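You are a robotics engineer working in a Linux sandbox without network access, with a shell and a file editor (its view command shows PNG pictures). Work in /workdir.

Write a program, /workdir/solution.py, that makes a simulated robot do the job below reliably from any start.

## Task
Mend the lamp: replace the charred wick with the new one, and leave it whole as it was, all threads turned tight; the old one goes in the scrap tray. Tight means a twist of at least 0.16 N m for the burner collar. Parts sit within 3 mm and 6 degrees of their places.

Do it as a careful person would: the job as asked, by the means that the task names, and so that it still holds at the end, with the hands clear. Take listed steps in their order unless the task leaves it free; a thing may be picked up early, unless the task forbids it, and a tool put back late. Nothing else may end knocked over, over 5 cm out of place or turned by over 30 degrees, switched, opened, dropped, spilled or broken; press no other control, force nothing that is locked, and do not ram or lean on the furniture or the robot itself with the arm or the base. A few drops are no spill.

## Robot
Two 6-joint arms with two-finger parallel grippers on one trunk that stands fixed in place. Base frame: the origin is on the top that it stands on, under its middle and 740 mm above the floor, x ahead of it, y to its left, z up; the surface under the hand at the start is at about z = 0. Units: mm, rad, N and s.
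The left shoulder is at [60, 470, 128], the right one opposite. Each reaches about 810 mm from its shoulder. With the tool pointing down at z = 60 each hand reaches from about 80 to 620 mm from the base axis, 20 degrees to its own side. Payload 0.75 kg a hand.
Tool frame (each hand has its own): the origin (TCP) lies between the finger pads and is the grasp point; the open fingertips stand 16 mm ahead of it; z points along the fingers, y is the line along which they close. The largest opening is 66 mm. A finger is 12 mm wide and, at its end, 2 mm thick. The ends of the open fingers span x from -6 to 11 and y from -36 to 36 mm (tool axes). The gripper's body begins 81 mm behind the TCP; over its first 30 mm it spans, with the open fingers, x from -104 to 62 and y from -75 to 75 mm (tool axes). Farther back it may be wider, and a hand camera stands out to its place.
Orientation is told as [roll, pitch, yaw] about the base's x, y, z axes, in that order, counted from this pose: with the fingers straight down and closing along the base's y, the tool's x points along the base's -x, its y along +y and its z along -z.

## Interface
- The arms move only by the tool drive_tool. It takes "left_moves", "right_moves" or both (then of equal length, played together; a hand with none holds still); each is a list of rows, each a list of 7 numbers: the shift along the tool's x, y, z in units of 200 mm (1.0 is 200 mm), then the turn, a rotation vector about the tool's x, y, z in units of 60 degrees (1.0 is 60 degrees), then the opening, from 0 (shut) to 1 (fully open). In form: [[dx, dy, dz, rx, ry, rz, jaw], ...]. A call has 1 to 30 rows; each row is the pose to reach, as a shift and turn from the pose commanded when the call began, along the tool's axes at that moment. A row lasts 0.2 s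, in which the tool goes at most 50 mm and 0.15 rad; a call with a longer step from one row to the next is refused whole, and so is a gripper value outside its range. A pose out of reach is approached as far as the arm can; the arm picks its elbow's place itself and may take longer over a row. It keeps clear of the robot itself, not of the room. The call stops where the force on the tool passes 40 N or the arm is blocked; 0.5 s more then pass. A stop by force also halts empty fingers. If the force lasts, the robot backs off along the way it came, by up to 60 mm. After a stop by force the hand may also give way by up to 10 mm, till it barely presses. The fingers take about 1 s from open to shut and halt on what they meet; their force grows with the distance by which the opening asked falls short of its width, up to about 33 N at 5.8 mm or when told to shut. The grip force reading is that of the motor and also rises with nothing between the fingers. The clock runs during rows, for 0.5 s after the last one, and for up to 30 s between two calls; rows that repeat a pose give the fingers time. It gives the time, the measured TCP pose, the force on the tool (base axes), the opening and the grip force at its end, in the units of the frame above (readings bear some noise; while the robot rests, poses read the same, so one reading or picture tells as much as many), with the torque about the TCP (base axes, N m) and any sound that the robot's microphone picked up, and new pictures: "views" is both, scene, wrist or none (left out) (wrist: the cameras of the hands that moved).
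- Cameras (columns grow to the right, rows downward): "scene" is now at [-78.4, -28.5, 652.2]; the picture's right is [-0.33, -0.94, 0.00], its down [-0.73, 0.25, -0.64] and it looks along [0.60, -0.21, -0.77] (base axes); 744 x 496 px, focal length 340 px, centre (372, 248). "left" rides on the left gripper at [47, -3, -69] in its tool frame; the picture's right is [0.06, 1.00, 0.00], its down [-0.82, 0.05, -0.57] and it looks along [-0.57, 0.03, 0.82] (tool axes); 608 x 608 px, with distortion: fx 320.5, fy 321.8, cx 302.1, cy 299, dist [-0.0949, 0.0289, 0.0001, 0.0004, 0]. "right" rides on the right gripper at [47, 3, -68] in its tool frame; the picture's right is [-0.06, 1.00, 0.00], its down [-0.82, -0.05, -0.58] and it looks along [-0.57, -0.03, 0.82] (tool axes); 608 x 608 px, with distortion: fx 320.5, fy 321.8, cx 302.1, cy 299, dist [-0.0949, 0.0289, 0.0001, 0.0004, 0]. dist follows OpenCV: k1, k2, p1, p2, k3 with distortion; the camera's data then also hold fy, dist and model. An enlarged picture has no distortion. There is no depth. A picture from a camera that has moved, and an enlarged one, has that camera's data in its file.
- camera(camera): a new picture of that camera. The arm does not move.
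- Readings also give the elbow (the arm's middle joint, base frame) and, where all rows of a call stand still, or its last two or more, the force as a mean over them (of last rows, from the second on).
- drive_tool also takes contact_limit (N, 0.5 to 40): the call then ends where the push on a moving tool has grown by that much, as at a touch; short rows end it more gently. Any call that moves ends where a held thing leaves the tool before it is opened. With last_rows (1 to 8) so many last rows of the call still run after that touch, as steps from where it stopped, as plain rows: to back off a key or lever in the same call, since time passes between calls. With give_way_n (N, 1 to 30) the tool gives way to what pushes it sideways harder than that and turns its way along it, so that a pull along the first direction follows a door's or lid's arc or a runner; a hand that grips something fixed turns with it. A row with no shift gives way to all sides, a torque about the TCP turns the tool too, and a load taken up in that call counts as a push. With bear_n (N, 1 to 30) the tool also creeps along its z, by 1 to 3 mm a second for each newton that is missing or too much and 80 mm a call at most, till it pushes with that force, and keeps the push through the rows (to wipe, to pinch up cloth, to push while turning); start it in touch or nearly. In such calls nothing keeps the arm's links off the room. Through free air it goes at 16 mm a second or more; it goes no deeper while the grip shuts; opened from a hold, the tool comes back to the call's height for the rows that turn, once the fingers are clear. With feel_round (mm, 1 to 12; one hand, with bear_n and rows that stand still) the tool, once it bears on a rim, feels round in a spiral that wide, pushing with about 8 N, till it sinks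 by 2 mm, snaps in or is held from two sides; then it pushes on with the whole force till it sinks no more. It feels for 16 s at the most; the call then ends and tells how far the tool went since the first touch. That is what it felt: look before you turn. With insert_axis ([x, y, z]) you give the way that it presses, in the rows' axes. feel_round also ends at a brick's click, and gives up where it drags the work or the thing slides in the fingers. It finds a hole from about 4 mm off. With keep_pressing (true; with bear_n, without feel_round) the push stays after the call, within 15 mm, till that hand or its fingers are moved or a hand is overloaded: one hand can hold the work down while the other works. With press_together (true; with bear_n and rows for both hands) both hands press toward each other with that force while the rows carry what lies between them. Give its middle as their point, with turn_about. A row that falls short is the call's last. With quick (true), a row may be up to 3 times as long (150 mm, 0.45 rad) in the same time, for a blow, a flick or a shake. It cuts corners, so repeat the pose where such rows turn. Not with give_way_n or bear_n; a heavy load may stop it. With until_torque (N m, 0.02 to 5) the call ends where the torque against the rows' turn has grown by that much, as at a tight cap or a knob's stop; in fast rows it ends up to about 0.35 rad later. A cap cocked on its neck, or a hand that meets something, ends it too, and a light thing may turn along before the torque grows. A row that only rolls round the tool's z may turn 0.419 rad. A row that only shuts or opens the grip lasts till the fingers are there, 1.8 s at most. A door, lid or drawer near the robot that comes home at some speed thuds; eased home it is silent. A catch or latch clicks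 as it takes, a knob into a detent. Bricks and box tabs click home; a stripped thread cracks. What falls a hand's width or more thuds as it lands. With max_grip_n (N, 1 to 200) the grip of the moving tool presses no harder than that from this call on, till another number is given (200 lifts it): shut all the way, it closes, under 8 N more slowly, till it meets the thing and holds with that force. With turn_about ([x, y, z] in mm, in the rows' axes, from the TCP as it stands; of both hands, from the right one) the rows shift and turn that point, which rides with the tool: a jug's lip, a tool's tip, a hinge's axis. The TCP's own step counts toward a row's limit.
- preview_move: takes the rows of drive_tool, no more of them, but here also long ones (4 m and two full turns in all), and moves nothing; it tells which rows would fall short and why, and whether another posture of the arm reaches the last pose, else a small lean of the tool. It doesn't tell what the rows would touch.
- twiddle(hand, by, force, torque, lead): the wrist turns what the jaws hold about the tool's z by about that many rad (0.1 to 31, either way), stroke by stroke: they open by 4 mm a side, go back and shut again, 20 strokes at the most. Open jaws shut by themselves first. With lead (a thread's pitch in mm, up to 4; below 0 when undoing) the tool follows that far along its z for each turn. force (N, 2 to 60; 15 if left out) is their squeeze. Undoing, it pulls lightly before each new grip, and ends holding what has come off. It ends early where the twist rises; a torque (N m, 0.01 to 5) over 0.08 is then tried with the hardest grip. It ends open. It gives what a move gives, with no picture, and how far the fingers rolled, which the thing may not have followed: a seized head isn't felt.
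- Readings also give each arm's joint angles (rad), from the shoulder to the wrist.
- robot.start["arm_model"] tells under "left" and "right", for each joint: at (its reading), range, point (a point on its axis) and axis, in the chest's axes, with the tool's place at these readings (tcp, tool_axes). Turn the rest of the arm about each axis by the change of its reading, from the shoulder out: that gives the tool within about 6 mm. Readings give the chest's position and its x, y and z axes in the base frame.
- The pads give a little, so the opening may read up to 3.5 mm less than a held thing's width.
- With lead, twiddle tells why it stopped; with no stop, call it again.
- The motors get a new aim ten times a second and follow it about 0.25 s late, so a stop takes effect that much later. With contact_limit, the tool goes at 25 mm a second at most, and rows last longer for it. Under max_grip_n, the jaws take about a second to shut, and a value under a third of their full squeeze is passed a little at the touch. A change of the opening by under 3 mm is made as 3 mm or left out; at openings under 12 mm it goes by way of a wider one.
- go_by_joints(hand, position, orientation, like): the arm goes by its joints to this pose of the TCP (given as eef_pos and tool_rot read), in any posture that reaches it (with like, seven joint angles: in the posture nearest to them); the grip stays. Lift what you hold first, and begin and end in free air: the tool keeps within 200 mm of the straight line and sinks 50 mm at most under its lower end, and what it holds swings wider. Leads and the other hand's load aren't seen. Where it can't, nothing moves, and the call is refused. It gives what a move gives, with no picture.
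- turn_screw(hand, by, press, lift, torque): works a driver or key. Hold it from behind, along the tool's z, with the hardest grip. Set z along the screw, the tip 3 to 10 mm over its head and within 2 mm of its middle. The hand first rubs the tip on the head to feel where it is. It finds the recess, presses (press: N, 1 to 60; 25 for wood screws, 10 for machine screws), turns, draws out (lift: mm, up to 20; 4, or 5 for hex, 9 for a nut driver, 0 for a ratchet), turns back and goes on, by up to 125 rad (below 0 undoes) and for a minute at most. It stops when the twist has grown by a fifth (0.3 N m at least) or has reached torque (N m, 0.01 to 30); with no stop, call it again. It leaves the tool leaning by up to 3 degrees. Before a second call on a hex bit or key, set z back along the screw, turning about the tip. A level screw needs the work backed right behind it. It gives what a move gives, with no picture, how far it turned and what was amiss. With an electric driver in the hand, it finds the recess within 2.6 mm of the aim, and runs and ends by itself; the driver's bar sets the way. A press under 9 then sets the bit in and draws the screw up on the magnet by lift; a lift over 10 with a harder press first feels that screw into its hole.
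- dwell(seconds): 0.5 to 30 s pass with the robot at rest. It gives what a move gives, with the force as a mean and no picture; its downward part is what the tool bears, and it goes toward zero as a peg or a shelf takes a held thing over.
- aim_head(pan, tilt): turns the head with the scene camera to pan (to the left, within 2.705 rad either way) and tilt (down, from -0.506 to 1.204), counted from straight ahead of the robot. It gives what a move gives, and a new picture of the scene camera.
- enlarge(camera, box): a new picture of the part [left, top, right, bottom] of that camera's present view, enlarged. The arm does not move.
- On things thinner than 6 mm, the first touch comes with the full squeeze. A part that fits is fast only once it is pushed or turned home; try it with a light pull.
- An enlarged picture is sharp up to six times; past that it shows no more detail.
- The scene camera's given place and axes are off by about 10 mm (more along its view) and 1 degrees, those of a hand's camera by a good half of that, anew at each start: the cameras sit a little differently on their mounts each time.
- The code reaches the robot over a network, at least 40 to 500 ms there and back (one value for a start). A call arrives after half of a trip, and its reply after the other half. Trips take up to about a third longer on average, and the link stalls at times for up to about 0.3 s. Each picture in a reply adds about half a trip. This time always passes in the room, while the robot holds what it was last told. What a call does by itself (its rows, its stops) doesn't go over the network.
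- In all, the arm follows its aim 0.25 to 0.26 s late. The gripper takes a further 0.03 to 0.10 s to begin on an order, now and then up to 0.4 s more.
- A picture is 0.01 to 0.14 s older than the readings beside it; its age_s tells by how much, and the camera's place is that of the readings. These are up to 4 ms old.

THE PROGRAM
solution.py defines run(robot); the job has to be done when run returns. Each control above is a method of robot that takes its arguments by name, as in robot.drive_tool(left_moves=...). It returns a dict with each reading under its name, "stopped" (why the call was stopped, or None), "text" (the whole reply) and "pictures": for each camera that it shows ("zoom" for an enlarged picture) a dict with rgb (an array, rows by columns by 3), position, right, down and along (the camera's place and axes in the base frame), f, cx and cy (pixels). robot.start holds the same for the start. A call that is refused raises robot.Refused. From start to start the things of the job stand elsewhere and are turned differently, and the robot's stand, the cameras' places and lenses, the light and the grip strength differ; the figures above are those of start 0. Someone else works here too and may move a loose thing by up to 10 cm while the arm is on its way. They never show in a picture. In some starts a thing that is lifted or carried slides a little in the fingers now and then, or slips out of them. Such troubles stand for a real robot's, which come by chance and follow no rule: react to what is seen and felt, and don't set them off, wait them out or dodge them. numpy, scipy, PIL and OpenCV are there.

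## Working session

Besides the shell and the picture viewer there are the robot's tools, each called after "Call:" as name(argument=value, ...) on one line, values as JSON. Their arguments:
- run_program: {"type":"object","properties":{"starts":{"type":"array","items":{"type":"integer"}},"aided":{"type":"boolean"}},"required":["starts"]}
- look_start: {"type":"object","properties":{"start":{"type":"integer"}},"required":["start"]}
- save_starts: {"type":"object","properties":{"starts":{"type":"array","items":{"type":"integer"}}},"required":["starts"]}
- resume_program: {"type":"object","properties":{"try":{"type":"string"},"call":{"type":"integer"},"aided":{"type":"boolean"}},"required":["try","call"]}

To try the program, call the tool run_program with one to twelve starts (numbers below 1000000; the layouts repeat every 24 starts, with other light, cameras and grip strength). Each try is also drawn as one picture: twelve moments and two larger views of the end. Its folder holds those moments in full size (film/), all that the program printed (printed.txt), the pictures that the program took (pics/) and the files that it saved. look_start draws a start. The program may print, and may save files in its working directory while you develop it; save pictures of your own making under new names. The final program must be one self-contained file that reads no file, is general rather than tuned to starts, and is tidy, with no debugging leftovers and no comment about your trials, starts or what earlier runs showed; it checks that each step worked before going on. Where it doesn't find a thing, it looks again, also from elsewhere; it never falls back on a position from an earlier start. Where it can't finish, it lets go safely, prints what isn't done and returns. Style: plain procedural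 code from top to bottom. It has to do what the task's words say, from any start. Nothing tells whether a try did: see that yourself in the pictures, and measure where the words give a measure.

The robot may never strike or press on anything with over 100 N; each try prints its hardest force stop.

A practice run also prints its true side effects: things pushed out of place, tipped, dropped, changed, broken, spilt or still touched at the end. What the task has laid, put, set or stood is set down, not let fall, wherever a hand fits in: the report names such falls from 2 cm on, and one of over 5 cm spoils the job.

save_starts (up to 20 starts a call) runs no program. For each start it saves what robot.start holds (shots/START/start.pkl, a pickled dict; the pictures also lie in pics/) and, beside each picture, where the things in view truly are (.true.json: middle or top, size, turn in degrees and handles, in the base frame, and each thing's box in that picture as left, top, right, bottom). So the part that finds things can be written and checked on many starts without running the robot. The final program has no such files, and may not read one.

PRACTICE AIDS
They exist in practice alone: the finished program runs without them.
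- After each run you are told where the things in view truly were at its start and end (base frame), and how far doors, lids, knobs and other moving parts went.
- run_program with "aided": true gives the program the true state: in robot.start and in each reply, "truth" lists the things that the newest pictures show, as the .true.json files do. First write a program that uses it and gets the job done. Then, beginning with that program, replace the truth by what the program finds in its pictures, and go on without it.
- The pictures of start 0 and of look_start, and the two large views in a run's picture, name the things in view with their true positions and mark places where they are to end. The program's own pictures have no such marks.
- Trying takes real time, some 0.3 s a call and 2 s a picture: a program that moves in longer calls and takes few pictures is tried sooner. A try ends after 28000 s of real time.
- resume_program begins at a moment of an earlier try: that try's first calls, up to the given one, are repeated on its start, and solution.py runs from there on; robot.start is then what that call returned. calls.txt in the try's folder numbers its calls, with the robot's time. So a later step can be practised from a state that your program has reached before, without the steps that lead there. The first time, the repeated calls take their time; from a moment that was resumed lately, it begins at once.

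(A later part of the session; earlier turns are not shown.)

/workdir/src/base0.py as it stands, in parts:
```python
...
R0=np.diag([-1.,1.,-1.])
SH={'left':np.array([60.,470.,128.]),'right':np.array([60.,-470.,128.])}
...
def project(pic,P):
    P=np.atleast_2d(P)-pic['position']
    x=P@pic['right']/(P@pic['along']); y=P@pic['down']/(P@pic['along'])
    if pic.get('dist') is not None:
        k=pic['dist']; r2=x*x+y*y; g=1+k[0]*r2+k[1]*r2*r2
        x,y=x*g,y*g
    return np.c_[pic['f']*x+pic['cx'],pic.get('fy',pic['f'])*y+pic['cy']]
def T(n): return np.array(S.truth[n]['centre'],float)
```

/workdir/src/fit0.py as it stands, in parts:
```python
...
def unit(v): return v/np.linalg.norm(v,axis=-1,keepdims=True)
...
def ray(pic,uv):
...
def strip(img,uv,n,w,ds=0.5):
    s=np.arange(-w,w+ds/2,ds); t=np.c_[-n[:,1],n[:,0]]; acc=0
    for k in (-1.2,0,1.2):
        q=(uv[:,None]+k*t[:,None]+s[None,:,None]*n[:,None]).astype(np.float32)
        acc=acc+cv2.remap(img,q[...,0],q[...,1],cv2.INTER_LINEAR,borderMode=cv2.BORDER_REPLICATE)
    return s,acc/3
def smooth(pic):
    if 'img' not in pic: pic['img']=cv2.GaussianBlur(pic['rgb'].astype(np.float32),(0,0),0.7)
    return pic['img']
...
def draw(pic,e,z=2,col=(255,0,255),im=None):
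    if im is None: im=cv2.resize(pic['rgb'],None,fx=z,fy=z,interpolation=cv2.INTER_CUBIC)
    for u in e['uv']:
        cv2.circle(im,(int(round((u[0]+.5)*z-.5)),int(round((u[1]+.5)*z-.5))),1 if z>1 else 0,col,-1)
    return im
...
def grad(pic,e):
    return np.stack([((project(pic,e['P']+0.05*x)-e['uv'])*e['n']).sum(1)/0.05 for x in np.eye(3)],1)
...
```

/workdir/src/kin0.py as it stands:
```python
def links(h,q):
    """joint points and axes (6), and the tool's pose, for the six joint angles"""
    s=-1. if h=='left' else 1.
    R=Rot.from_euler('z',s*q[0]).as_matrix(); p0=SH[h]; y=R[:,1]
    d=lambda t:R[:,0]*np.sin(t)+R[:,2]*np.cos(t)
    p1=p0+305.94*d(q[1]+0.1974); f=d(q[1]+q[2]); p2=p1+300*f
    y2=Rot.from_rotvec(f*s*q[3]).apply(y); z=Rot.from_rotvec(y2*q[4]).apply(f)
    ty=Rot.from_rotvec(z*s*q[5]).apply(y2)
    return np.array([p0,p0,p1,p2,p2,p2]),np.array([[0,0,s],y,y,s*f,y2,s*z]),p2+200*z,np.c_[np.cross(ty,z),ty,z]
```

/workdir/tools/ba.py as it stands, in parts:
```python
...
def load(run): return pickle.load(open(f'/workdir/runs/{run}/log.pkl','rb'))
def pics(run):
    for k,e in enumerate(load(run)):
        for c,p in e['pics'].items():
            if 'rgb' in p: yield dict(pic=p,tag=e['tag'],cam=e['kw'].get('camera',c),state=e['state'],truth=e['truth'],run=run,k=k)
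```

```bash
cd /workdir
cd tools; python3 - <<'E'
from ba import *
V=[v for v in pics('006_start13') if v['tag'] in('w66','w40')]
ims=[(np.clip(v['pic']['rgb']/255.,0,1)**0.45*255).astype(np.uint8) for v in V[:2]]
for v in V[:2]: print(v['state']['left_grip_width'])
ims=[cv2.resize(i[180:],None,fx=2,fy=2,interpolation=cv2.INTER_CUBIC) for i in ims]
cv2.imwrite('/workdir/view/a.png',np.vstack(ims)[...,::-1])
from base0 import R0
for s in range(6):
    d=pickle.load(open(f'/workdir/shots/{s}/start.pkl','rb'))
    for h in('left','right'):
        p=d['pictures'].get(h)
        if p is None: print(s,h,'none'); continue
        R=Rot.from_euler('xyz',d[h+'_tool_rot']).as_matrix()@R0
        print(s,h,(R.T@(p['position']-d[h+'_eef_pos'])).round(1),(R.T@p['right']).round(3),(R.T@p['along']).round(3),p['f'],p['fy'],p['cx'],p['cy'],p['dist'])
E
```

```text
39.9
65.9
0 left [ 46.7  -3.1 -68.2] [0.058 0.998 0.   ] [-0.573  0.033  0.819] 320.5 321.8 302.1 299.0 [-0.0949  0.0289  0.0001  0.0004  0.    ]
0 right [ 46.7   3.2 -68.2] [-0.062  0.998  0.   ] [-0.574 -0.036  0.818] 320.5 321.8 302.1 299.0 [-0.0949  0.0289  0.0001  0.0004  0.    ]
1 left [ 46.6  -2.1 -68.5] [0.06  0.998 0.   ] [-0.573  0.034  0.819] 320.5 321.8 302.1 299.0 [-0.0949  0.0289  0.0001  0.0004  0.    ]
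1 right [ 47.4   3.4 -68. ] [-0.059  0.998  0.   ] [-0.573 -0.034  0.819] 320.5 321.8 302.1 299.0 [-0.0949  0.0289  0.0001  0.0004  0.    ]
2 left [ 47.7  -2.3 -68.5] [0.061 0.998 0.002] [-0.574  0.033  0.818] 320.5 321.8 302.1 299.0 [-0.0949  0.0289  0.0001  0.0004  0.    ]
2 right [ 47.5   2.5 -68. ] [-0.058  0.998  0.002] [-0.575 -0.035  0.818] 320.5 321.8 302.1 299.0 [-0.0949  0.0289  0.0001  0.0004  0.    ]
3 left [ 46.5  -3.1 -68.2] [0.059 0.998 0.   ] [-0.572  0.034  0.819] 320.5 321.8 302.1 299.0 [-0.0949  0.0289  0.0001  0.0004  0.    ]
3 right [ 46.7   3.4 -68.4] [-0.06   0.998  0.   ] [-0.572 -0.035  0.819] 320.5 321.8 302.1 299.0 [-0.0949  0.0289  0.0001  0.0004  0.    ]
4 left [ 47.4  -2.1 -68. ] [0.057 0.998 0.   ] [-0.576  0.033  0.817] 320.5 321.8 302.1 299.0 [-0.0949  0.0289  0.0001  0.0004  0.    ]
4 right [ 47.7   2.4 -68.6] [-0.061  0.998 -0.001] [-0.575 -0.035  0.817] 320.5 321.8 302.1 299.0 [-0.0949  0.0289  0.0001  0.0004  0.    ]
5 left [ 46.5  -2.3 -68.2] [ 0.059  0.998 -0.001] [-0.574  0.035  0.818] 320.5 321.8 302.1 299.0 [-0.0949  0.0289  0.0001  0.0004  0.    ]
5 right [ 47.6   3.3 -68.1] [-0.061  0.998 -0.001] [-0.574 -0.035  0.818] 320.5 321.8 302.1 299.0 [-0.0949  0.0289  0.0001  0.0004  0.    ]
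```

View /workdir/view/a.png

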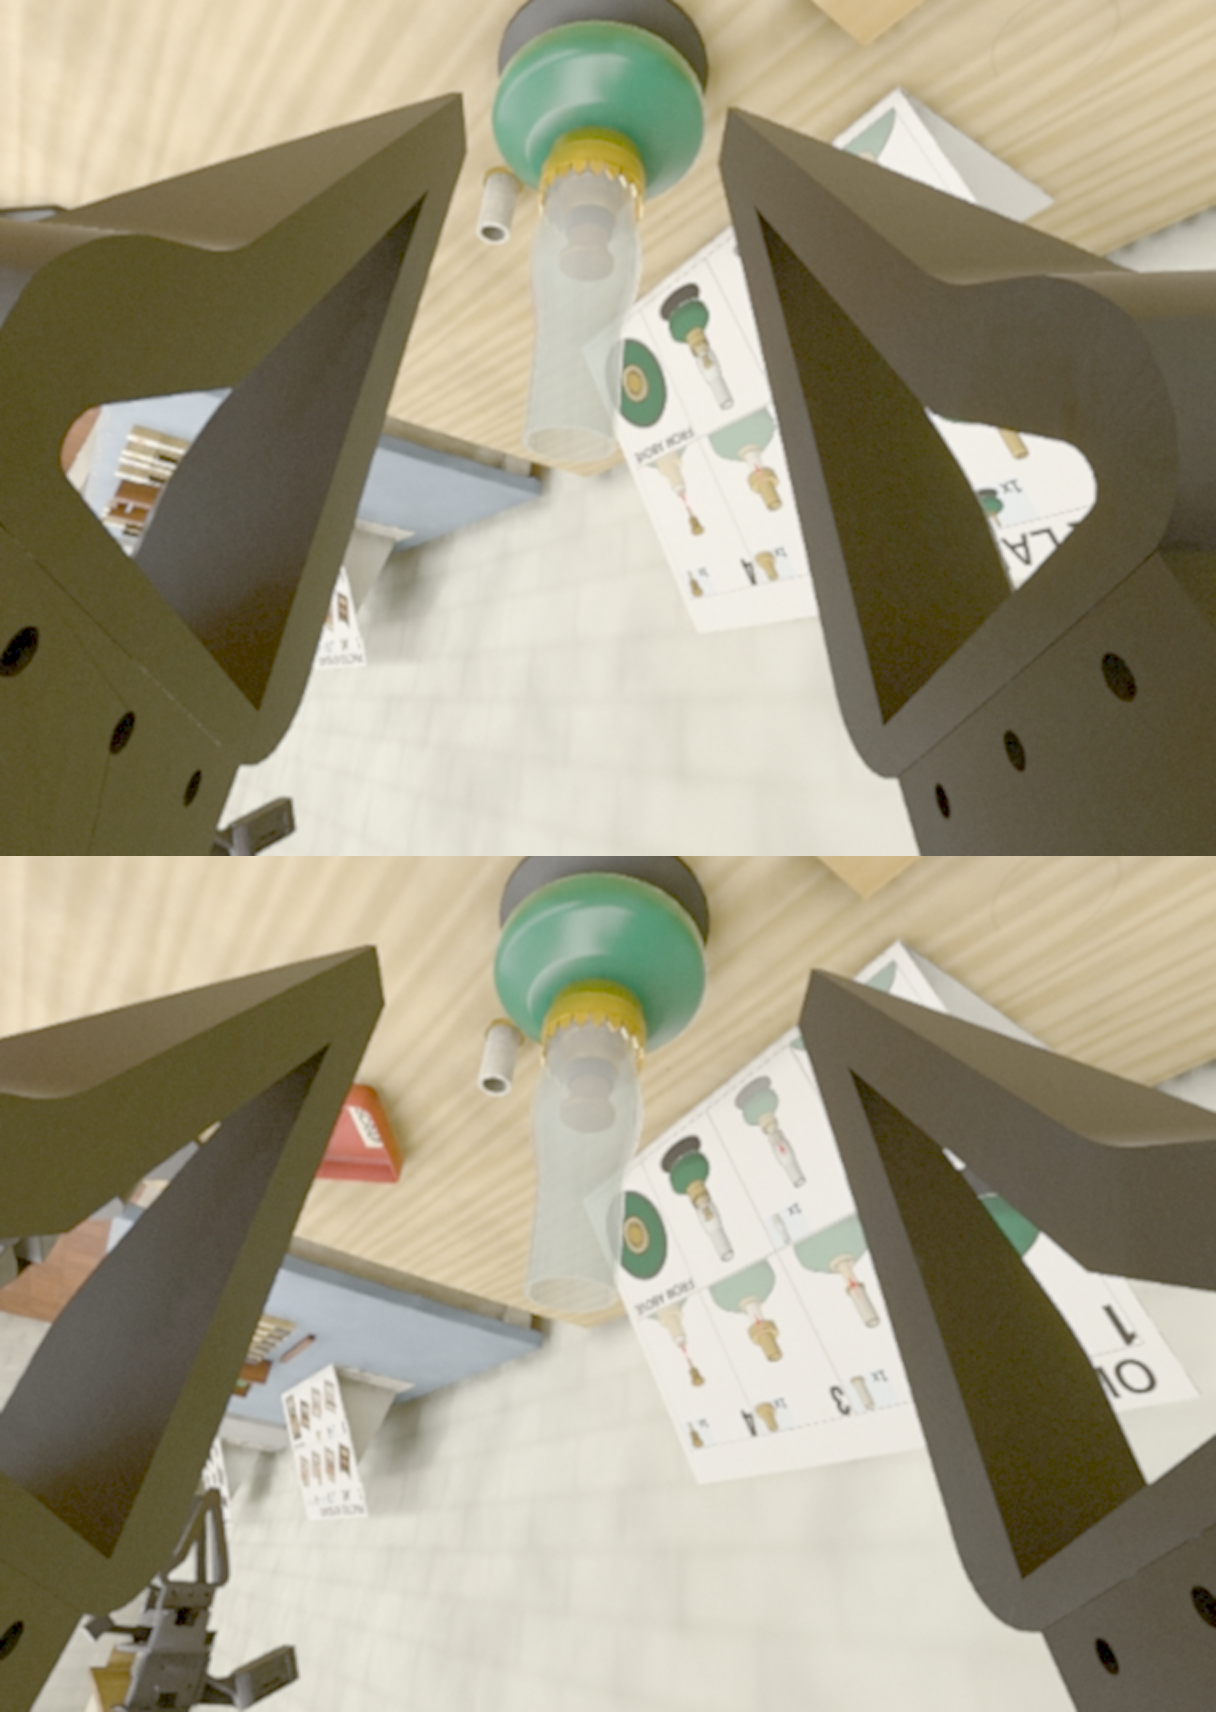

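```bash
cd /workdir/tools; cat > t5.py <<'E'
from ba import *
from base0 import SH,R0
from scipy.optimize import least_squares
np.set_printoptions(suppress=True,precision=2,linewidth=200)
def nominal(h):
    s=1 if h=='left' else -1
    R=Rot.from_euler('z',-s*0.06).as_matrix()@np.array([[0,-.8192,-.5736],[1,0,0],[0,-.5736,.8192]])
    return np.array([47.1,-s*2.8,-68.3]),R
def cam(pic,h,x):
    C,R=nominal(h); R=Rot.from_rotvec(np.radians(x[:3])).as_matrix()@R
    return dict(pic,position=C+x[3:],right=R[:,0],down=R[:,1],along=R[:,2])
V=[v for r in('006_start0','006_start8','006_start13') for v in pics(r) if v['tag'] in('w66','w40','w20')]
mount={('006_start0','left'):[-0.72,-0.04,-0.31,-1.12,-2.94,-0.83],('006_start0','right'):[-0.49,0.16,0.12,3.01,5.47,-9.66],('006_start8','left'):[-0.11,0.11,-0.09,-2.19,1.01,5.45],('006_start8','right'):[-0.77,0.28,0.1,-2.12,-3.41,-3.51],('006_start13','left'):[0.23,-0.19,-0.1,-0.35,2.27,-6.95],('006_start13','right'):[-0.24,0.51,-0.09,-2.06,1.54,1.84]}
if __name__=='__main__':
    p=cam(V[0]['pic'],'left',np.array(mount['006_start13','left'])); print(p['right'],p['along'])
    obs=[[(461,93),(375,90),(729,107),(812,113)],[(466,152),(384,147),(720,165),(800,171)],[(300,710),(150,704),(836,715),(957,714)],[(255,764),(90,756),(890,777),(1030,775)]]
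    for ob in obs:
        uv=np.array(ob)/2+[0,180]
        f=lambda X:(project(p,[[X[0],s*(X[1]+w/2),X[2]] for s,w in((-1,39.9),(-1,65.9),(1,39.9),(1,65.9))])-uv).ravel()
        s=least_squares(f,[0,0,0.]); print(s.x,s.fun)
    ob=np.array([(65,222),(0,182),(1135,270),(1216,257)])/2+[0,180]
    def f(X):
        out=[]
        for (s,w),u in zip(((-1,39.9),(-1,65.9),(1,39.9),(1,65.9)),ob):
            r=ray(p,u); A=np.array([6.,s*(2+w/2),16]); B=np.array([X[0],s*(X[1]+w/2),-30]); n=unit(np.cross(A-p['position'],B-p['position'])); out.append(n@r*320)
        return out
    s=least_squares(f,[15,15.]); print(s.x,s.fun)
E
python3 t5.py
```

```text
[0.06 1.   0.  ] [-0.58  0.03  0.82]
[ 8.41  0.26 14.97] [-0.51 -0.29 -0.4  -0.85 -0.66  0.57 -0.41  0.48]
[-0.79 -0.03 13.71] [-1.06 -0.37 -1.28  0.05 -1.31  0.28 -1.11 -0.21]
[-21.51   4.88 -54.8 ] [-2.59 -2.55  2.61 -4.26 -2.9   3.61  2.59  3.49]
[-17.3    6.08 -60.2 ] [-6.06 -1.65 -3.65 -1.71 -7.35  0.94 -3.24  1.42]
[19.53 12.4 ] [-3.91 -1.78 -4.22 -0.98]
```

```bash
cd /workdir/tools; cat > t6.py <<'E'
from t5 import *
F=np.array([[18.,11.5,-26],[8.4,1.8,15],[8.4,0.2,15],[-0.8,0,13.7],[-11,2.4,-20.5],[-21,4.8,-53],[-20.8,5.3,-57.5],[-18,6,-60.]])
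SEG=[(0,24),(2,8),(3,20),(4,24),(5,4),(6,4)]
def samples(F,w):
    P=[];Tn=[];I=[]
    for s in(1,-1):
        G=(F+[0,w/2,0])*[1,s,1]
        for i,n in SEG:
            t=(np.arange(n)+1)/(n+1); P.append(G[i]+t[:,None]*(G[i+1]-G[i])); Tn.append(np.tile(unit(G[i+1]-G[i]),(n,1))); I.append(np.c_[np.full(n,i),t,np.full(n,s)])
    return np.vstack(P),np.vstack(Tn),np.vstack(I)
def fedges(p,F,w):
    P,Tn,I=samples(F,w); uv=project(p,P); t=unit(project(p,P+.05*Tn)-uv); n=np.c_[-t[:,1],t[:,0]]*I[:,2:]
    ok=(uv>4).all(1)&(uv<603).all(1)
    return dict(P=P[ok],uv=uv[ok],n=n[ok],I=I[ok])
def fmatch(p,e,sig):
    s,c=strip(smooth(p),e['uv'],e['n'],3*sig+4); c=c.max(2)
    g=c[:,2:]-c[:,:-2]; s=s[1:-1]; g0,g1,g2=g[:,:-2],g[:,1:-1],g[:,2:]
    inside=np.c_[np.repeat(c[:,:1],2,1),c[:,:-6]]
    pos=s[1:-1]+0.25*np.clip((g0-g2)/np.minimum(g0-2*g1+g2,-1e-6),-2,2)
    like=((g1>=g0)&(g1>g2)&(g1>0))*(g1**2/(g1**2+15.**2))*np.exp(-0.5*(pos/sig)**2)/(1+(inside/90)**6)
    j=like.argmax(1); r=np.arange(len(j))
    return pos[r,j],like[r,j]**2/(like.sum(1)+0.1)
def lin(v,F,x,sig):
    p=cam(v['pic'],v['cam'],x); e=fedges(p,F,v['w']); off,w=fmatch(p,e,sig); G=grad(p,e)
    J=-np.c_[np.radians(np.cross(e['P']-p['position'],G)),G]
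    return p,e,off,w/sig**2,G,J
groups={}
for v in V:
    v['w']=v['state'][v['cam']+'_grip_width']; smooth(v['pic'])
    groups.setdefault((v['run'],v['cam']),dict(v=[],x=np.array(mount[v['run'],v['cam']]),m=np.array(mount[v['run'],v['cam']]),sd=np.array([.3,.3,.5,.6,.6,1.])))['v'].append(v)
for s in range(24):
    d=pickle.load(open(f'/workdir/shots/{s}/start.pkl','rb'))
    for h in SH:
        if h in d['pictures'] and s not in(0,8,13):
            smooth(d['pictures'][h]); groups[s,h]=dict(v=[dict(pic=d['pictures'][h],cam=h,w=d[h+'_grip_width'])],x=np.zeros(6),m=np.zeros(6),sd=np.array([.5,.5,.5,4,4,4.]))
for it,sig in enumerate((20,14,10,7,5,4,3,2,2,1.5,1.2,1.2,1,1)):
    n=F.size; H=np.eye(n)/1.**2; b=np.zeros(n); rs=[]
    for g in groups.values():
        A=np.diag(1/g['sd']**2); a=A@(g['m']-g['x']); B=np.zeros((6,n))
        for v in g['v']:
            p,e,off,w,G,J=lin(v,F,g['x'],sig); K=np.zeros((len(off),len(F),3)); i=e['I'][:,0].astype(int); t=e['I'][:,1:2]; Gs=G*np.c_[np.ones(len(G)),e['I'][:,2],np.ones(len(G))]
            K[np.arange(len(i)),i]+=(1-t)*Gs; K[np.arange(len(i)),i+1]+=t*Gs; K=K.reshape(len(i),-1)
            A+=(J.T*w)@J; a+=(J.T*w)@off; B+=(J.T*w)@K; H+=(K.T*w)@K; b+=(K.T*w)@off; rs.append(np.sqrt((w*off**2).sum()/w.sum())); v['e']=e; v['q']=(w*sig**2).mean()
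        Ai=np.linalg.inv(A); H-=B.T@Ai@B; b-=B.T@Ai@a; g['s']=(Ai,a,B)
    dx=np.linalg.solve(H,b)*(it>2); F=F+dx.reshape(-1,3)
    for g in groups.values(): Ai,a,B=g['s']; g['x']=g['x']+Ai@(a-B@dx)
    print(sig,np.mean(rs).round(2),np.max(rs).round(2),np.abs(dx).max().round(2))
print(F.round(2).tolist())
X=np.array([g['x'] for g in groups.values()]); print(X[:6]-np.array([g['m'] for g in groups.values()])[:6]); print(X.mean(0),X.std(0),np.abs(X).max(0)); print(np.sqrt(np.diag(Ai)))
print(np.round([v['q'] for g in groups.values() for v in g['v']],2))
ims=[draw(v['pic'],v['e'],1.5)[270:] for v in (V[0],V[2],V[4],V[11])]
cv2.imwrite('/workdir/view/a.png',np.vstack([np.hstack(ims[:2]),np.hstack(ims[2:])])[...,::-1])
E
python3 t6.py
```

```text
20 10.63 26.55 0.0
14 3.73 10.3 0.0
10 2.44 5.53 0.0
7 2.1 3.2 3.16
5 0.77 1.48 2.45
4 0.48 0.87 1.5
3 0.35 0.52 0.71
2 0.26 0.4 0.24
2 0.22 0.38 0.14
1.5 0.21 0.37 0.11
1.2 0.19 0.36 0.07
1.2 0.18 0.36 0.05
1 0.18 0.35 0.02
1 0.17 0.35 0.01
[[16.08, 19.22, -24.11], [8.3, 2.33, 15.1], [8.37, 0.04, 15.68], [-1.56, -0.06, 15.61], [-14.38, 3.49, -19.33], [-26.71, 6.91, -52.92], [-24.87, 7.57, -57.56], [-18.46, 7.96, -59.83]]
[[ 0.42 -0.03  0.25 -1.   -0.86 -1.02]
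 [-0.03  0.01  0.18 -0.32 -0.08  0.79]
 [-0.49  0.03 -0.13  0.55 -1.06 -0.43]
 [ 0.05 -0.05  0.43 -0.87  0.49 -0.05]
 [-0.43 -0.02  0.26 -0.24 -0.65  0.62]
 [ 0.27  0.06 -0.38  0.48  0.62  1.44]]
[-0.16  0.01  0.02  1.16  0.1  -0.69] [0.39 0.31 0.35 4.82 3.35 6.26] [ 0.97  0.82  0.82 14.45  8.83 12.91]
[0.1  0.12 0.1  0.09 0.21 0.17]
[0.74 0.65 0.74 0.66 0.62 0.72 0.74 0.7  0.77 0.78 0.65 0.76 0.73 0.62 0.7  0.74 0.69 0.79 0.75 0.75 0.82 0.78 0.83 0.81 0.77 0.75 0.77 0.79 0.77 0.75 0.78 0.74 0.79 0.75 0.81 0.7  0.67 0.76 0.79
 0.82 0.76 0.82 0.79 0.7  0.83 0.79 0.83 0.77 0.79 0.7  0.75 0.75 0.81 0.7  0.77 0.79 0.77 0.83 0.78 0.81]
```

View /workdir/view/a.png

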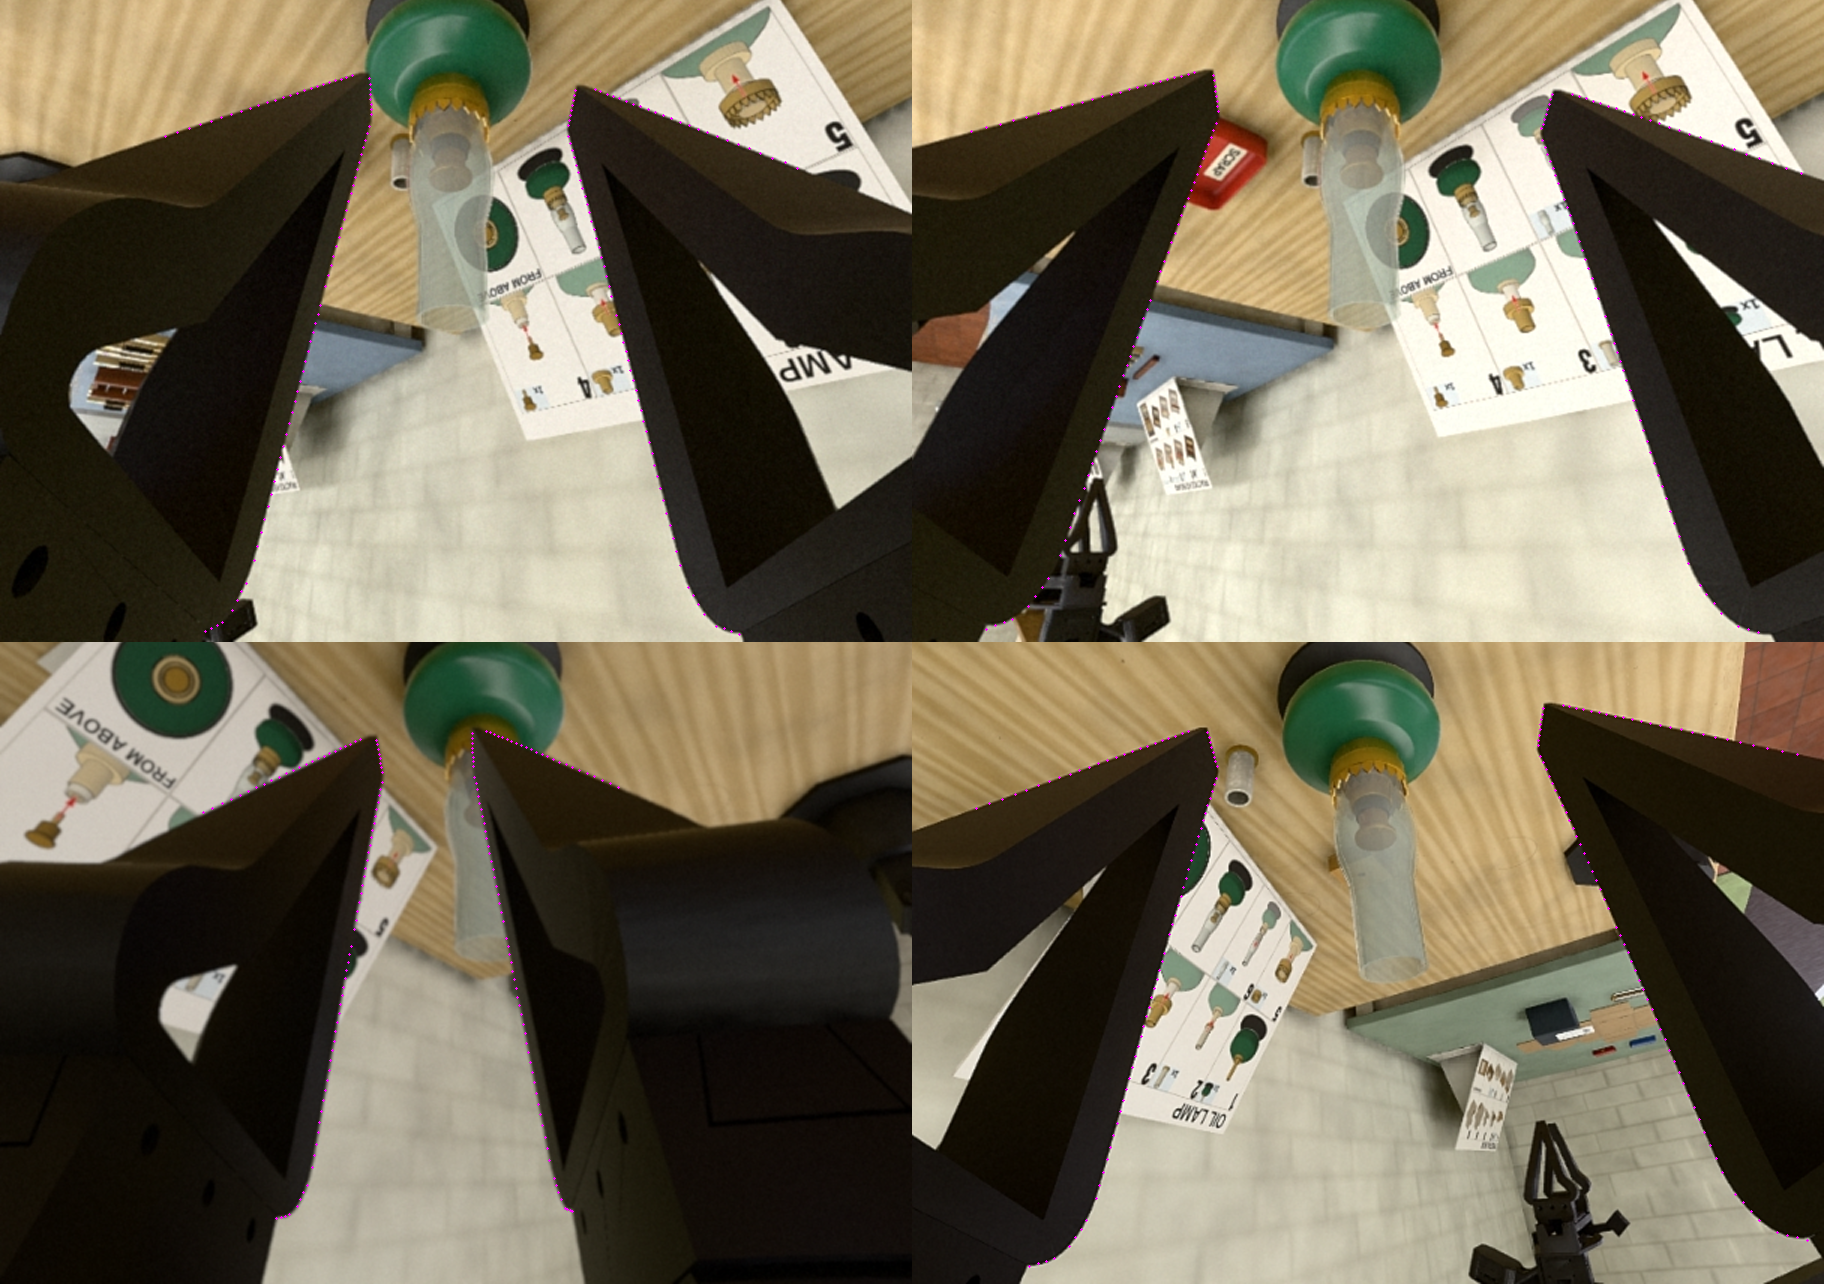

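```bash
cd /workdir/tools
python3 - <<'E'
from ba import *
from base0 import SH,R0
np.set_printoptions(suppress=True,precision=2,linewidth=200)
for run in('006_start0','006_start8'):
  L=load(run)
  for k,e in enumerate(L[:30]):
    s=e['state']; R=Rot.from_euler('xyz',s['left_tool_rot']).as_matrix()@R0
    if e['name']=='camera' and 15<k<28:
        p=e['pics']['left']; print('   pic',R.T@(p['position']-s['left_eef_pos']),R.T@p['along'],R.T@p['right'],p['age_s'])
    elif 13<k<28: print(k,s['t'],s['left_eef_pos'],np.degrees(s['left_joint angles']),s['left_wrist_force'],s['left_torque'])
E
```

```text
14 16.0 [260.9, 147.8, 107.1] [ 58.1  -10.77   0.   139.29  -0.92   5.79   1.2 ] [-0.2, -1.5, 4.7] [0.1, 0.09, 0.03]
15 17.0 [264.1, 149.5, 98.5] [ 57.52  -9.4    0.   139.92   1.38   4.18  -1.38] [-0.2, 0.6, 0.5] [-0.18, -0.1, 0.0]
   pic [ 47.    -2.77 -68.14] [-0.57  0.03  0.82] [0.06 1.   0.  ] 0.09
17 18.5 [264.2, 152.5, 170.5] [ 57.52 -14.38   0.   123.19  -0.69  37.82   0.4 ] [0.0, -0.1, -4.9] [-0.06, -0.1, -0.02]
18 19.2 [262.7, 149.7, 178.6] [ 57.58 -15.13   0.   122.5    0.29  37.87  -0.4 ] [1.4, -1.1, -5.8] [0.02, -0.06, 0.0]
   pic [ 46.72  -2.76 -68.32] [-0.57  0.03  0.82] [0.06 1.   0.  ] 0.09
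20 20.5 [282.2, 116.1, 226.8] [ 57.81  -8.31   0.   105.2    0.17  51.62  -0.17] [-2.2, 6.6, -4.0] [-0.19, 0.0, 0.01]
21 21.3 [283.1, 114.7, 220.5] [ 57.81  -6.88   0.   104.28   0.11  52.88  -0.17] [-4.0, 6.4, -4.1] [-0.12, -0.18, -0.01]
   pic [ 46.45  -2.58 -68.25] [-0.57  0.03  0.82] [0.06 1.   0.  ] 0.104
23 23.2 [302.3, 196.6, 181.0] [ 48.13   1.6    0.    97.12   0.57  81.07 -34.32] [-4.2, 5.5, -3.7] [-0.17, -0.05, 0.0]
24 24.0 [304.6, 198.9, 180.3] [ 48.13   1.78   0.    97.    -0.29  81.3  -34.49] [-5.1, 5.1, -2.8] [-0.19, -0.07, -0.01]
   pic [ 46.81  -2.38 -68.37] [-0.57  0.03  0.82] [ 0.06  1.   -0.  ] 0.092
26 26.4 [202.1, 136.0, 178.2] [67.09  1.49  0.   97.8  -0.29 80.9  34.09] [-3.0, 7.6, -2.0] [0.08, 0.0, -0.02]
27 27.2 [201.7, 133.9, 180.1] [67.09  1.72  0.   97.12  0.   81.19 34.38] [-3.8, 7.0, -3.3] [-0.15, -0.13, -0.01]
14 17.4 [218.6, 172.8, 104.7] [ 61.99 -18.91   0.   147.31  -0.97   6.07   0.92] [0.7, -0.7, 4.4] [0.16, 0.05, -0.01]
15 18.2 [215.7, 173.2, 99.4] [ 62.28 -18.28   0.   148.22   0.52   4.58  -0.69] [0.4, -1.1, 5.2] [0.23, 0.1, -0.05]
   pic [ 47.23  -2.21 -68.12] [-0.57  0.04  0.82] [ 0.07  1.   -0.  ] 0.029
17 19.9 [211.8, 175.7, 169.4] [ 62.4  -23.49   0.   131.09   0.97  38.9   -0.52] [0.1, -0.2, -5.7] [-0.19, -0.02, 0.01]
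18 20.7 [215.9, 173.4, 178.8] [ 62.22 -23.78   0.   129.89   0.17  39.19  -0.69] [0.4, -0.5, -6.6] [-0.28, -0.02, 0.02]
   pic [ 46.52  -1.98 -68.38] [-0.57  0.04  0.82] [ 0.06  1.   -0.  ] 0.043
20 22.2 [237.7, 138.7, 225.7] [ 61.99 -15.81   0.   112.59  -0.52  52.31   0.4 ] [-2.6, 5.8, -4.5] [-0.19, -0.08, -0.02]
21 23.2 [235.1, 136.5, 224.6] [ 62.4  -15.41   0.   112.41  -0.17  52.6    0.17] [-0.8, 3.1, -0.8] [-0.1, -0.14, -0.01]
   pic [ 47.28  -1.7  -68.44] [-0.57  0.03  0.82] [0.06 1.   0.  ] 0.034
23 25.3 [256.9, 216.6, 177.2] [ 51.91  -6.07   0.   106.8    0.4   79.58 -35.98] [-4.8, 5.3, -3.7] [-0.26, -0.07, 0.03]
24 26.2 [259.8, 218.9, 178.0] [ 51.62  -6.02   0.   106.63  -0.17  79.98 -35.98] [-3.4, 3.6, -4.7] [-0.22, -0.03, 0.01]
   pic [ 47.17  -1.97 -68.32] [-0.57  0.03  0.82] [ 0.06  1.   -0.  ] 0.043
26 28.7 [156.1, 164.5, 180.9] [ 72.82  -6.47   0.   106.51  -0.29  80.1   35.41] [-2.4, 3.7, -4.1] [-0.19, -0.03, -0.01]
27 29.5 [153.4, 163.0, 181.1] [ 73.28  -6.42   0.   106.4   -0.29  80.1   35.98] [-1.2, 4.4, -3.5] [0.07, 0.09, 0.0]
```

```bash
cd /workdir/tools; cat >> ../src/kin0.py <<'E'
def solve(h,p,R,q):
    q=np.array(q,float)
    for _ in range(20):
        pt,ax,p0,R1=links(h,q)
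        e=np.r_[p-p0,200*Rot.from_matrix(R@R1.T).as_rotvec()]
        if np.abs(e).max()<1e-3: break
        J=np.vstack([np.cross(ax,p0-pt).T,200*ax.T])
        q+=np.linalg.solve(J.T@J+1e-1*np.eye(6),J.T@e)
    return q
E
cat > t7.py <<'E'
from ba import *
from base0 import SH,R0
exec(open('/workdir/src/kin0.py').read())
np.set_printoptions(suppress=True,precision=1,linewidth=200)
run=sys.argv[1]; h='left'
d=pickle.load(open('/workdir/shots/%s/start.pkl'%run.split('start')[1],'rb'))
Q=lambda s:np.array(s[h+'_joint angles'])[[0,1,3,4,5,6]]
q=Q(d); _,_,p,R=links(h,q); p2,R2=p.copy(),R.copy(); Rm=R.copy(); qc0=q.copy(); q0=q
for k,e in enumerate(load(run)):
    if e['name']!='drive_tool' or h+'_moves' not in e['kw']: continue
    row=np.array(e['kw'][h+'_moves'][-1]); 
    p=p+R@row[:3]*200; R=R@Rot.from_rotvec(row[3:6]*np.pi/3).as_matrix()
    q=Q(e['r']); qc=solve(h,p,R,q)
    pt,ax,p0,Rm=links(h,q); J=np.vstack([np.cross(ax,p0-pt).T/1000,ax.T]); tau=J.T@np.r_[e['r'][h+'_wrist_force'],e['r'][h+'_torque']]
    if k<int(sys.argv[3]) and k>=int(sys.argv[2]): print('%3d %-6s'%(k,e['tag']),'dq',' '.join('%5.0f'%x for x in (q-q0)*1000),' lag',' '.join('%5.1f'%x for x in (qc-q)*1000),' tau',' '.join('%5.2f'%x for x in tau))
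    q0=q
E
python3 t7.py 006_start13 0 78
```

```text
  1        dq   -54  -520   630     2  -423 -1034  lag  -4.8  -4.2   2.5   3.5  -2.2  -6.3  tau  0.24 -0.40 -2.53  0.10 -1.29 -0.01
  2        dq    -7   185  -154     1    84    -8  lag   1.8  13.9 -19.1  -1.4   9.7  -1.0  tau -0.25  0.96  2.84 -0.19  1.27  0.01
  3        dq     5    21   -28    -5    18     3  lag   0.6  10.3 -13.8   0.9   4.5   0.1  tau -0.08  1.14  3.21  0.04  1.43  0.02
  5        dq     0    98   166     2  -107     2  lag  -0.0  11.0   4.7   0.6  -0.7  -2.3  tau -0.14 -1.22 -1.48 -0.01 -0.07 -0.01
  6        dq     0     3    19     2    -7     0  lag  -0.3  10.0   3.8  -1.5   0.2  -2.1  tau  0.06 -1.09 -0.94 -0.00  0.13 -0.01
  8        dq     0    33   232     0  -262     0  lag  -0.1   6.3  10.9  -3.6  -8.2  -1.0  tau -0.06 -1.10 -1.16  0.04  0.03  0.05
 10        dq    -2  -275   400     1  -637   -12  lag   0.3  -6.1   7.0  -4.2  -7.6   7.1  tau  0.32  0.12 -2.45  0.05 -1.29 -0.02
 11        dq     2   -11     2   -13    -3    22  lag   1.7  -7.8   3.1   2.5  -5.4  -0.2  tau -0.26  0.36 -1.59 -0.04 -0.86  0.04
 13        dq     0    28   158    10  -470    -8  lag   1.4   9.4   8.6   6.3  -7.6  -6.3  tau  0.20 -1.39 -1.92 -0.07 -0.63 -0.08
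 14        dq     4    17     4   -65    -1    68  lag  -2.8   8.3   8.8  76.7  -9.1 -83.1  tau  0.06 -1.42 -1.78  0.06 -0.55  0.06
 16        dq    -2   -90  -279    79   565   -87  lag  -4.7  -5.6 -14.7  -5.0   7.6   1.4  tau -0.06  1.79  1.91  0.01  0.39  0.02
 17        dq    -7    -9   -23   -11    14    10  lag  -0.2  -6.7 -15.8  -4.9   4.8   5.6  tau -0.14  1.96  2.21 -0.02  0.61  0.02
 19        dq     2   129  -305    -6   244     9  lag   2.6  11.1 -16.0  -2.1   2.6   2.9  tau -0.37  0.91  3.01 -0.11  1.46  0.01
 20        dq     1    19    -2     5     0    -2  lag   4.0   9.3 -13.0  -3.2  -1.3   0.5  tau -0.07  0.71  2.90 -0.06  1.55 -0.01
 22        dq  -176   152  -122     5   484  -613  lag   3.3   9.7  -7.6  -9.0   0.6  -2.0  tau  0.09  0.84  2.77  0.15  1.22  0.02
 23        dq     0     2     0   -16     1    -8  lag   1.8   6.7  -0.1  -1.6  -1.9   3.0  tau -0.17 -0.08  0.68 -0.05  0.47 -0.01
 25        dq   361     3    15     2    -5  1235  lag  -3.8   1.9  -7.3   5.8   0.7   2.7  tau -0.15  0.68  1.31 -0.07  0.47 -0.01
 26        dq    -1     0    -5     5     2     7  lag  -6.6  -4.2  -8.7   8.5   1.2  -3.7  tau -0.08  1.00  1.93 -0.07  0.49  0.03
 28        dq  -524   180  -167    19   -23 -1831  lag  -2.1   7.7 -13.9  -2.0   3.7  -4.2  tau  0.18  0.93  3.36  0.00  1.75  0.02
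 29        dq     0    11   -11   -14     4    -5  lag   3.1   6.2 -11.4  -6.2   2.1  -0.8  tau -0.06  0.55  3.15  0.06  1.79  0.04
 31        dq   681     1     9   -13     0  2418  lag  -1.9   2.7  -6.9   3.2  -2.1   1.9  tau -0.34  1.20  3.33 -0.08  1.59  0.03
 32        dq     0     0    -4     8    -7    12  lag  -3.0   0.2  -6.7   6.2   2.6  -2.3  tau -0.05  0.37  0.67 -0.15  0.48 -0.07
 34        dq  -342  -216   128     9    85 -1212  lag  -0.5  -7.5   1.1   1.3   7.0  -5.5  tau -0.02 -0.16 -2.62 -0.07 -1.90  0.01
 35        dq     1    -7     5     0     6    -6  lag   0.5  -8.0   0.9  -5.8   7.5  -5.3  tau  0.05 -0.15 -3.10  0.11 -2.19  0.01
 37 s0 1   dq    -1    -2     2     0     0    -2  lag   1.5  -2.7  -4.7  -5.8   7.9  -3.3  tau  0.00  0.21 -1.36  0.05 -1.25  0.01
 38 s0 1   dq     0     0     0    -2     0     0  lag   1.6   0.5  -8.3  -3.8   8.2  -3.3  tau -0.05  0.47  0.20  0.06 -0.34 -0.00
 39 s0 1   dq     0     0     0     0     1     0  lag   1.6   3.8 -11.9  -3.8   7.6  -3.2  tau -0.23  0.45  1.75 -0.07  0.65  0.01
 40 s0 1   dq     0     0    -2     0     4     0  lag   1.6   7.0 -13.5  -3.8   4.0  -3.2  tau -0.20  1.13  2.57 -0.10  0.82 -0.01
 41 s0 1   dq     0     0    -2     0     0     0  lag   1.6  10.3 -15.1  -3.8   4.3  -3.2  tau -0.16  0.64  2.82  0.01  1.45  0.05
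 42 s0 1   dq     0     2    -1     0     0     0  lag   1.7  11.5 -17.8  -3.8   4.7  -3.2  tau  0.13  0.57  2.89  0.12  1.56 -0.02
 43 s0 -1  dq     0     0    -2     0     0     0  lag   1.6   8.3 -12.1  -3.8   4.3  -3.2  tau  0.06  0.44  1.92  0.11  0.99 -0.00
 44 s0 -1  dq     0     0     0     0     0     0  lag   1.6   5.0  -8.5  -3.8   4.0  -3.2  tau -0.10  0.40  0.95 -0.00  0.38  0.02
 45 s0 -1  dq     0     0     0     0     0     0  lag   1.6   1.8  -4.9  -3.8   3.6  -3.2  tau -0.16  0.55  0.67 -0.04  0.06 -0.01
 46 s0 -1  dq     0     0     0     0     0     0  lag   1.6  -1.5  -1.3  -3.8   3.2  -3.3  tau -0.45 -0.06 -1.57 -0.21 -1.05  0.01
 47 s0 -1  dq     1     0     2     0     0     0  lag   0.5  -4.7   0.3  -3.8   2.9  -3.3  tau  0.14 -0.45 -3.11  0.17 -1.81  0.03
 48 s0 -1  dq     0     0     0     0     0     0  lag   0.5  -8.0   3.9  -3.8   2.6  -3.3  tau -0.17 -0.21 -3.11 -0.04 -1.94 -0.02
 49 s0 -1  dq     0    -4     7     0     0     0  lag   0.5  -7.2   0.5  -3.8   2.2  -3.3  tau  0.12 -0.13 -3.27  0.17 -2.00  0.02
 50 s0 -1  dq     0    -1     1     0     0     0  lag   0.5  -9.5   3.1  -3.8   1.9  -3.4  tau  0.30 -0.27 -3.04  0.29 -1.75  0.02
 51 s0 1   dq     0     0     0     0     0     0  lag   0.5  -6.2  -0.5  -3.8   2.2  -3.3  tau -0.14  0.11 -2.68  0.01 -1.75  0.01
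 52 s0 1   dq     0     0     0     0     0     0  lag   0.5  -3.0  -4.1  -3.8   2.6  -3.3  tau  0.38  0.43 -0.85  0.27 -0.75  0.02
 54 s1 1   dq    -3     0     0     0     0    -4  lag   0.5  -3.0  -4.1  -3.8   2.6  -2.4  tau -0.07  0.47 -0.35  0.01 -0.44  0.01
 55 s1 1   dq    -4    -2     0     0     0    -3  lag   1.4  -0.9  -4.2  -3.8   2.6  -2.4  tau -0.31  0.69  0.44 -0.13 -0.29  0.04
 56 s1 1   dq    -3     0     0     0     0    -4  lag   1.4  -0.9  -4.2  -3.8   2.6  -1.4  tau -0.08  0.05 -0.41  0.01 -0.27  0.03
 57 s1 1   dq    -2     0     0     0     0    -3  lag   0.4  -0.8  -4.3  -3.8   2.7  -1.5  tau -0.04  0.63 -0.19  0.04 -0.50  0.02
 58 s1 1   dq     0     0     0     0     0     0  lag  -2.7  -0.8  -4.4  -3.8   2.7  -4.5  tau  0.02  0.28 -0.16  0.02 -0.26  0.01
 59 s1 1   dq    -5     0     0     0     0    -4  lag  -0.7  -0.7  -4.5  -3.8   2.7  -3.5  tau  0.16  0.32 -0.22  0.10 -0.37  0.02
 60 s1 -1  dq     0     0     0     0     0     0  lag   2.3  -0.8  -4.4  -3.8   2.7  -0.5  tau -0.14  0.31  0.22 -0.06 -0.08 -0.01
 61 s1 -1  dq     0     0     0     0     0     0  lag   5.4  -0.8  -4.3  -3.8   2.7   2.5  tau -0.05  0.43  0.11  0.00 -0.22  0.02
 62 s1 -1  dq     3     0     0     0     0     2  lag   5.4  -0.9  -4.2  -3.8   2.6   3.6  tau  0.07  0.25  0.07  0.02 -0.16 -0.03
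 63 s1 -1  dq     2     0     0     0     0     4  lag   6.4  -0.9  -4.2  -3.8   2.6   2.6  tau -0.06  0.42  0.17 -0.02 -0.19 -0.03
 64 s1 -1  dq     4     0     0     0     0     3  lag   5.5  -1.0  -4.1  -3.8   2.6   2.6  tau  0.05  0.52  0.03  0.07 -0.37 -0.00
 65 s1 -1  dq     3     0     0     0     0     2  lag   5.5  -1.0  -4.1  -3.8   2.6   3.7  tau -0.03  0.57  0.19  0.00 -0.35 -0.02
 66 s1 -1  dq     4     0     0     0     0     5  lag   4.6  -1.0  -4.1  -3.8   2.6   1.7  tau -0.20 -0.04 -0.57 -0.11 -0.24  0.01
 67 s1 -1  dq     3     0     0     0     0     4  lag   4.6  -1.0  -4.1  -3.8   2.5   0.8  tau  0.06  0.26 -0.54  0.06 -0.39  0.00
 68 s1 1   dq     0     0     0     0     0     0  lag   1.6  -1.0  -4.1  -3.8   2.6  -2.3  tau -0.22  0.57  0.04 -0.08 -0.42  0.04
 69 s1 1   dq     0     0     0     0     0     0  lag  -1.5  -1.0  -4.1  -3.8   2.6  -5.3  tau -0.04  0.29 -0.23 -0.01 -0.42 -0.00
 71 s2 1   dq     0     0     0     0     0     0  lag  -1.5  -1.3  -7.1  -3.8   5.9  -5.3  tau -0.03  0.45  0.37  0.01 -0.16 -0.00
 72 s2 1   dq     0     0     0     0     2     0  lag  -1.5  -1.6 -10.1  -3.8   7.2  -5.3  tau  0.12  0.76  0.49  0.09 -0.33  0.01
 73 s2 1   dq     0    -2    -1     0     3     0  lag  -1.4   0.1 -12.1  -3.8   7.5  -5.3  tau  0.08  0.97  1.39  0.09  0.11  0.04
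 74 s2 1   dq    -2     0     0     0     4    -2  lag   0.6  -0.3 -15.1  -3.8   6.8  -3.3  tau  0.23  1.16  1.96  0.15  0.37 -0.00
 75 s2 1   dq     0     0     0     0     1     0  lag   0.6  -0.6 -18.1  -3.8   9.1  -3.2  tau  0.10  1.24  1.49  0.16  0.01  0.06
 76 s2 1   dq     0     0    -7     0     4     0  lag   0.6  -0.9 -14.1  -3.8   8.5  -3.2  tau -0.07  1.08  2.02 -0.05  0.46 -0.00
 77 s2 -1  dq     0     0     0     0     0     0  lag   0.6  -0.6 -11.1  -3.8   5.1  -3.2  tau -0.15  0.87  1.73 -0.00  0.41  0.04
```

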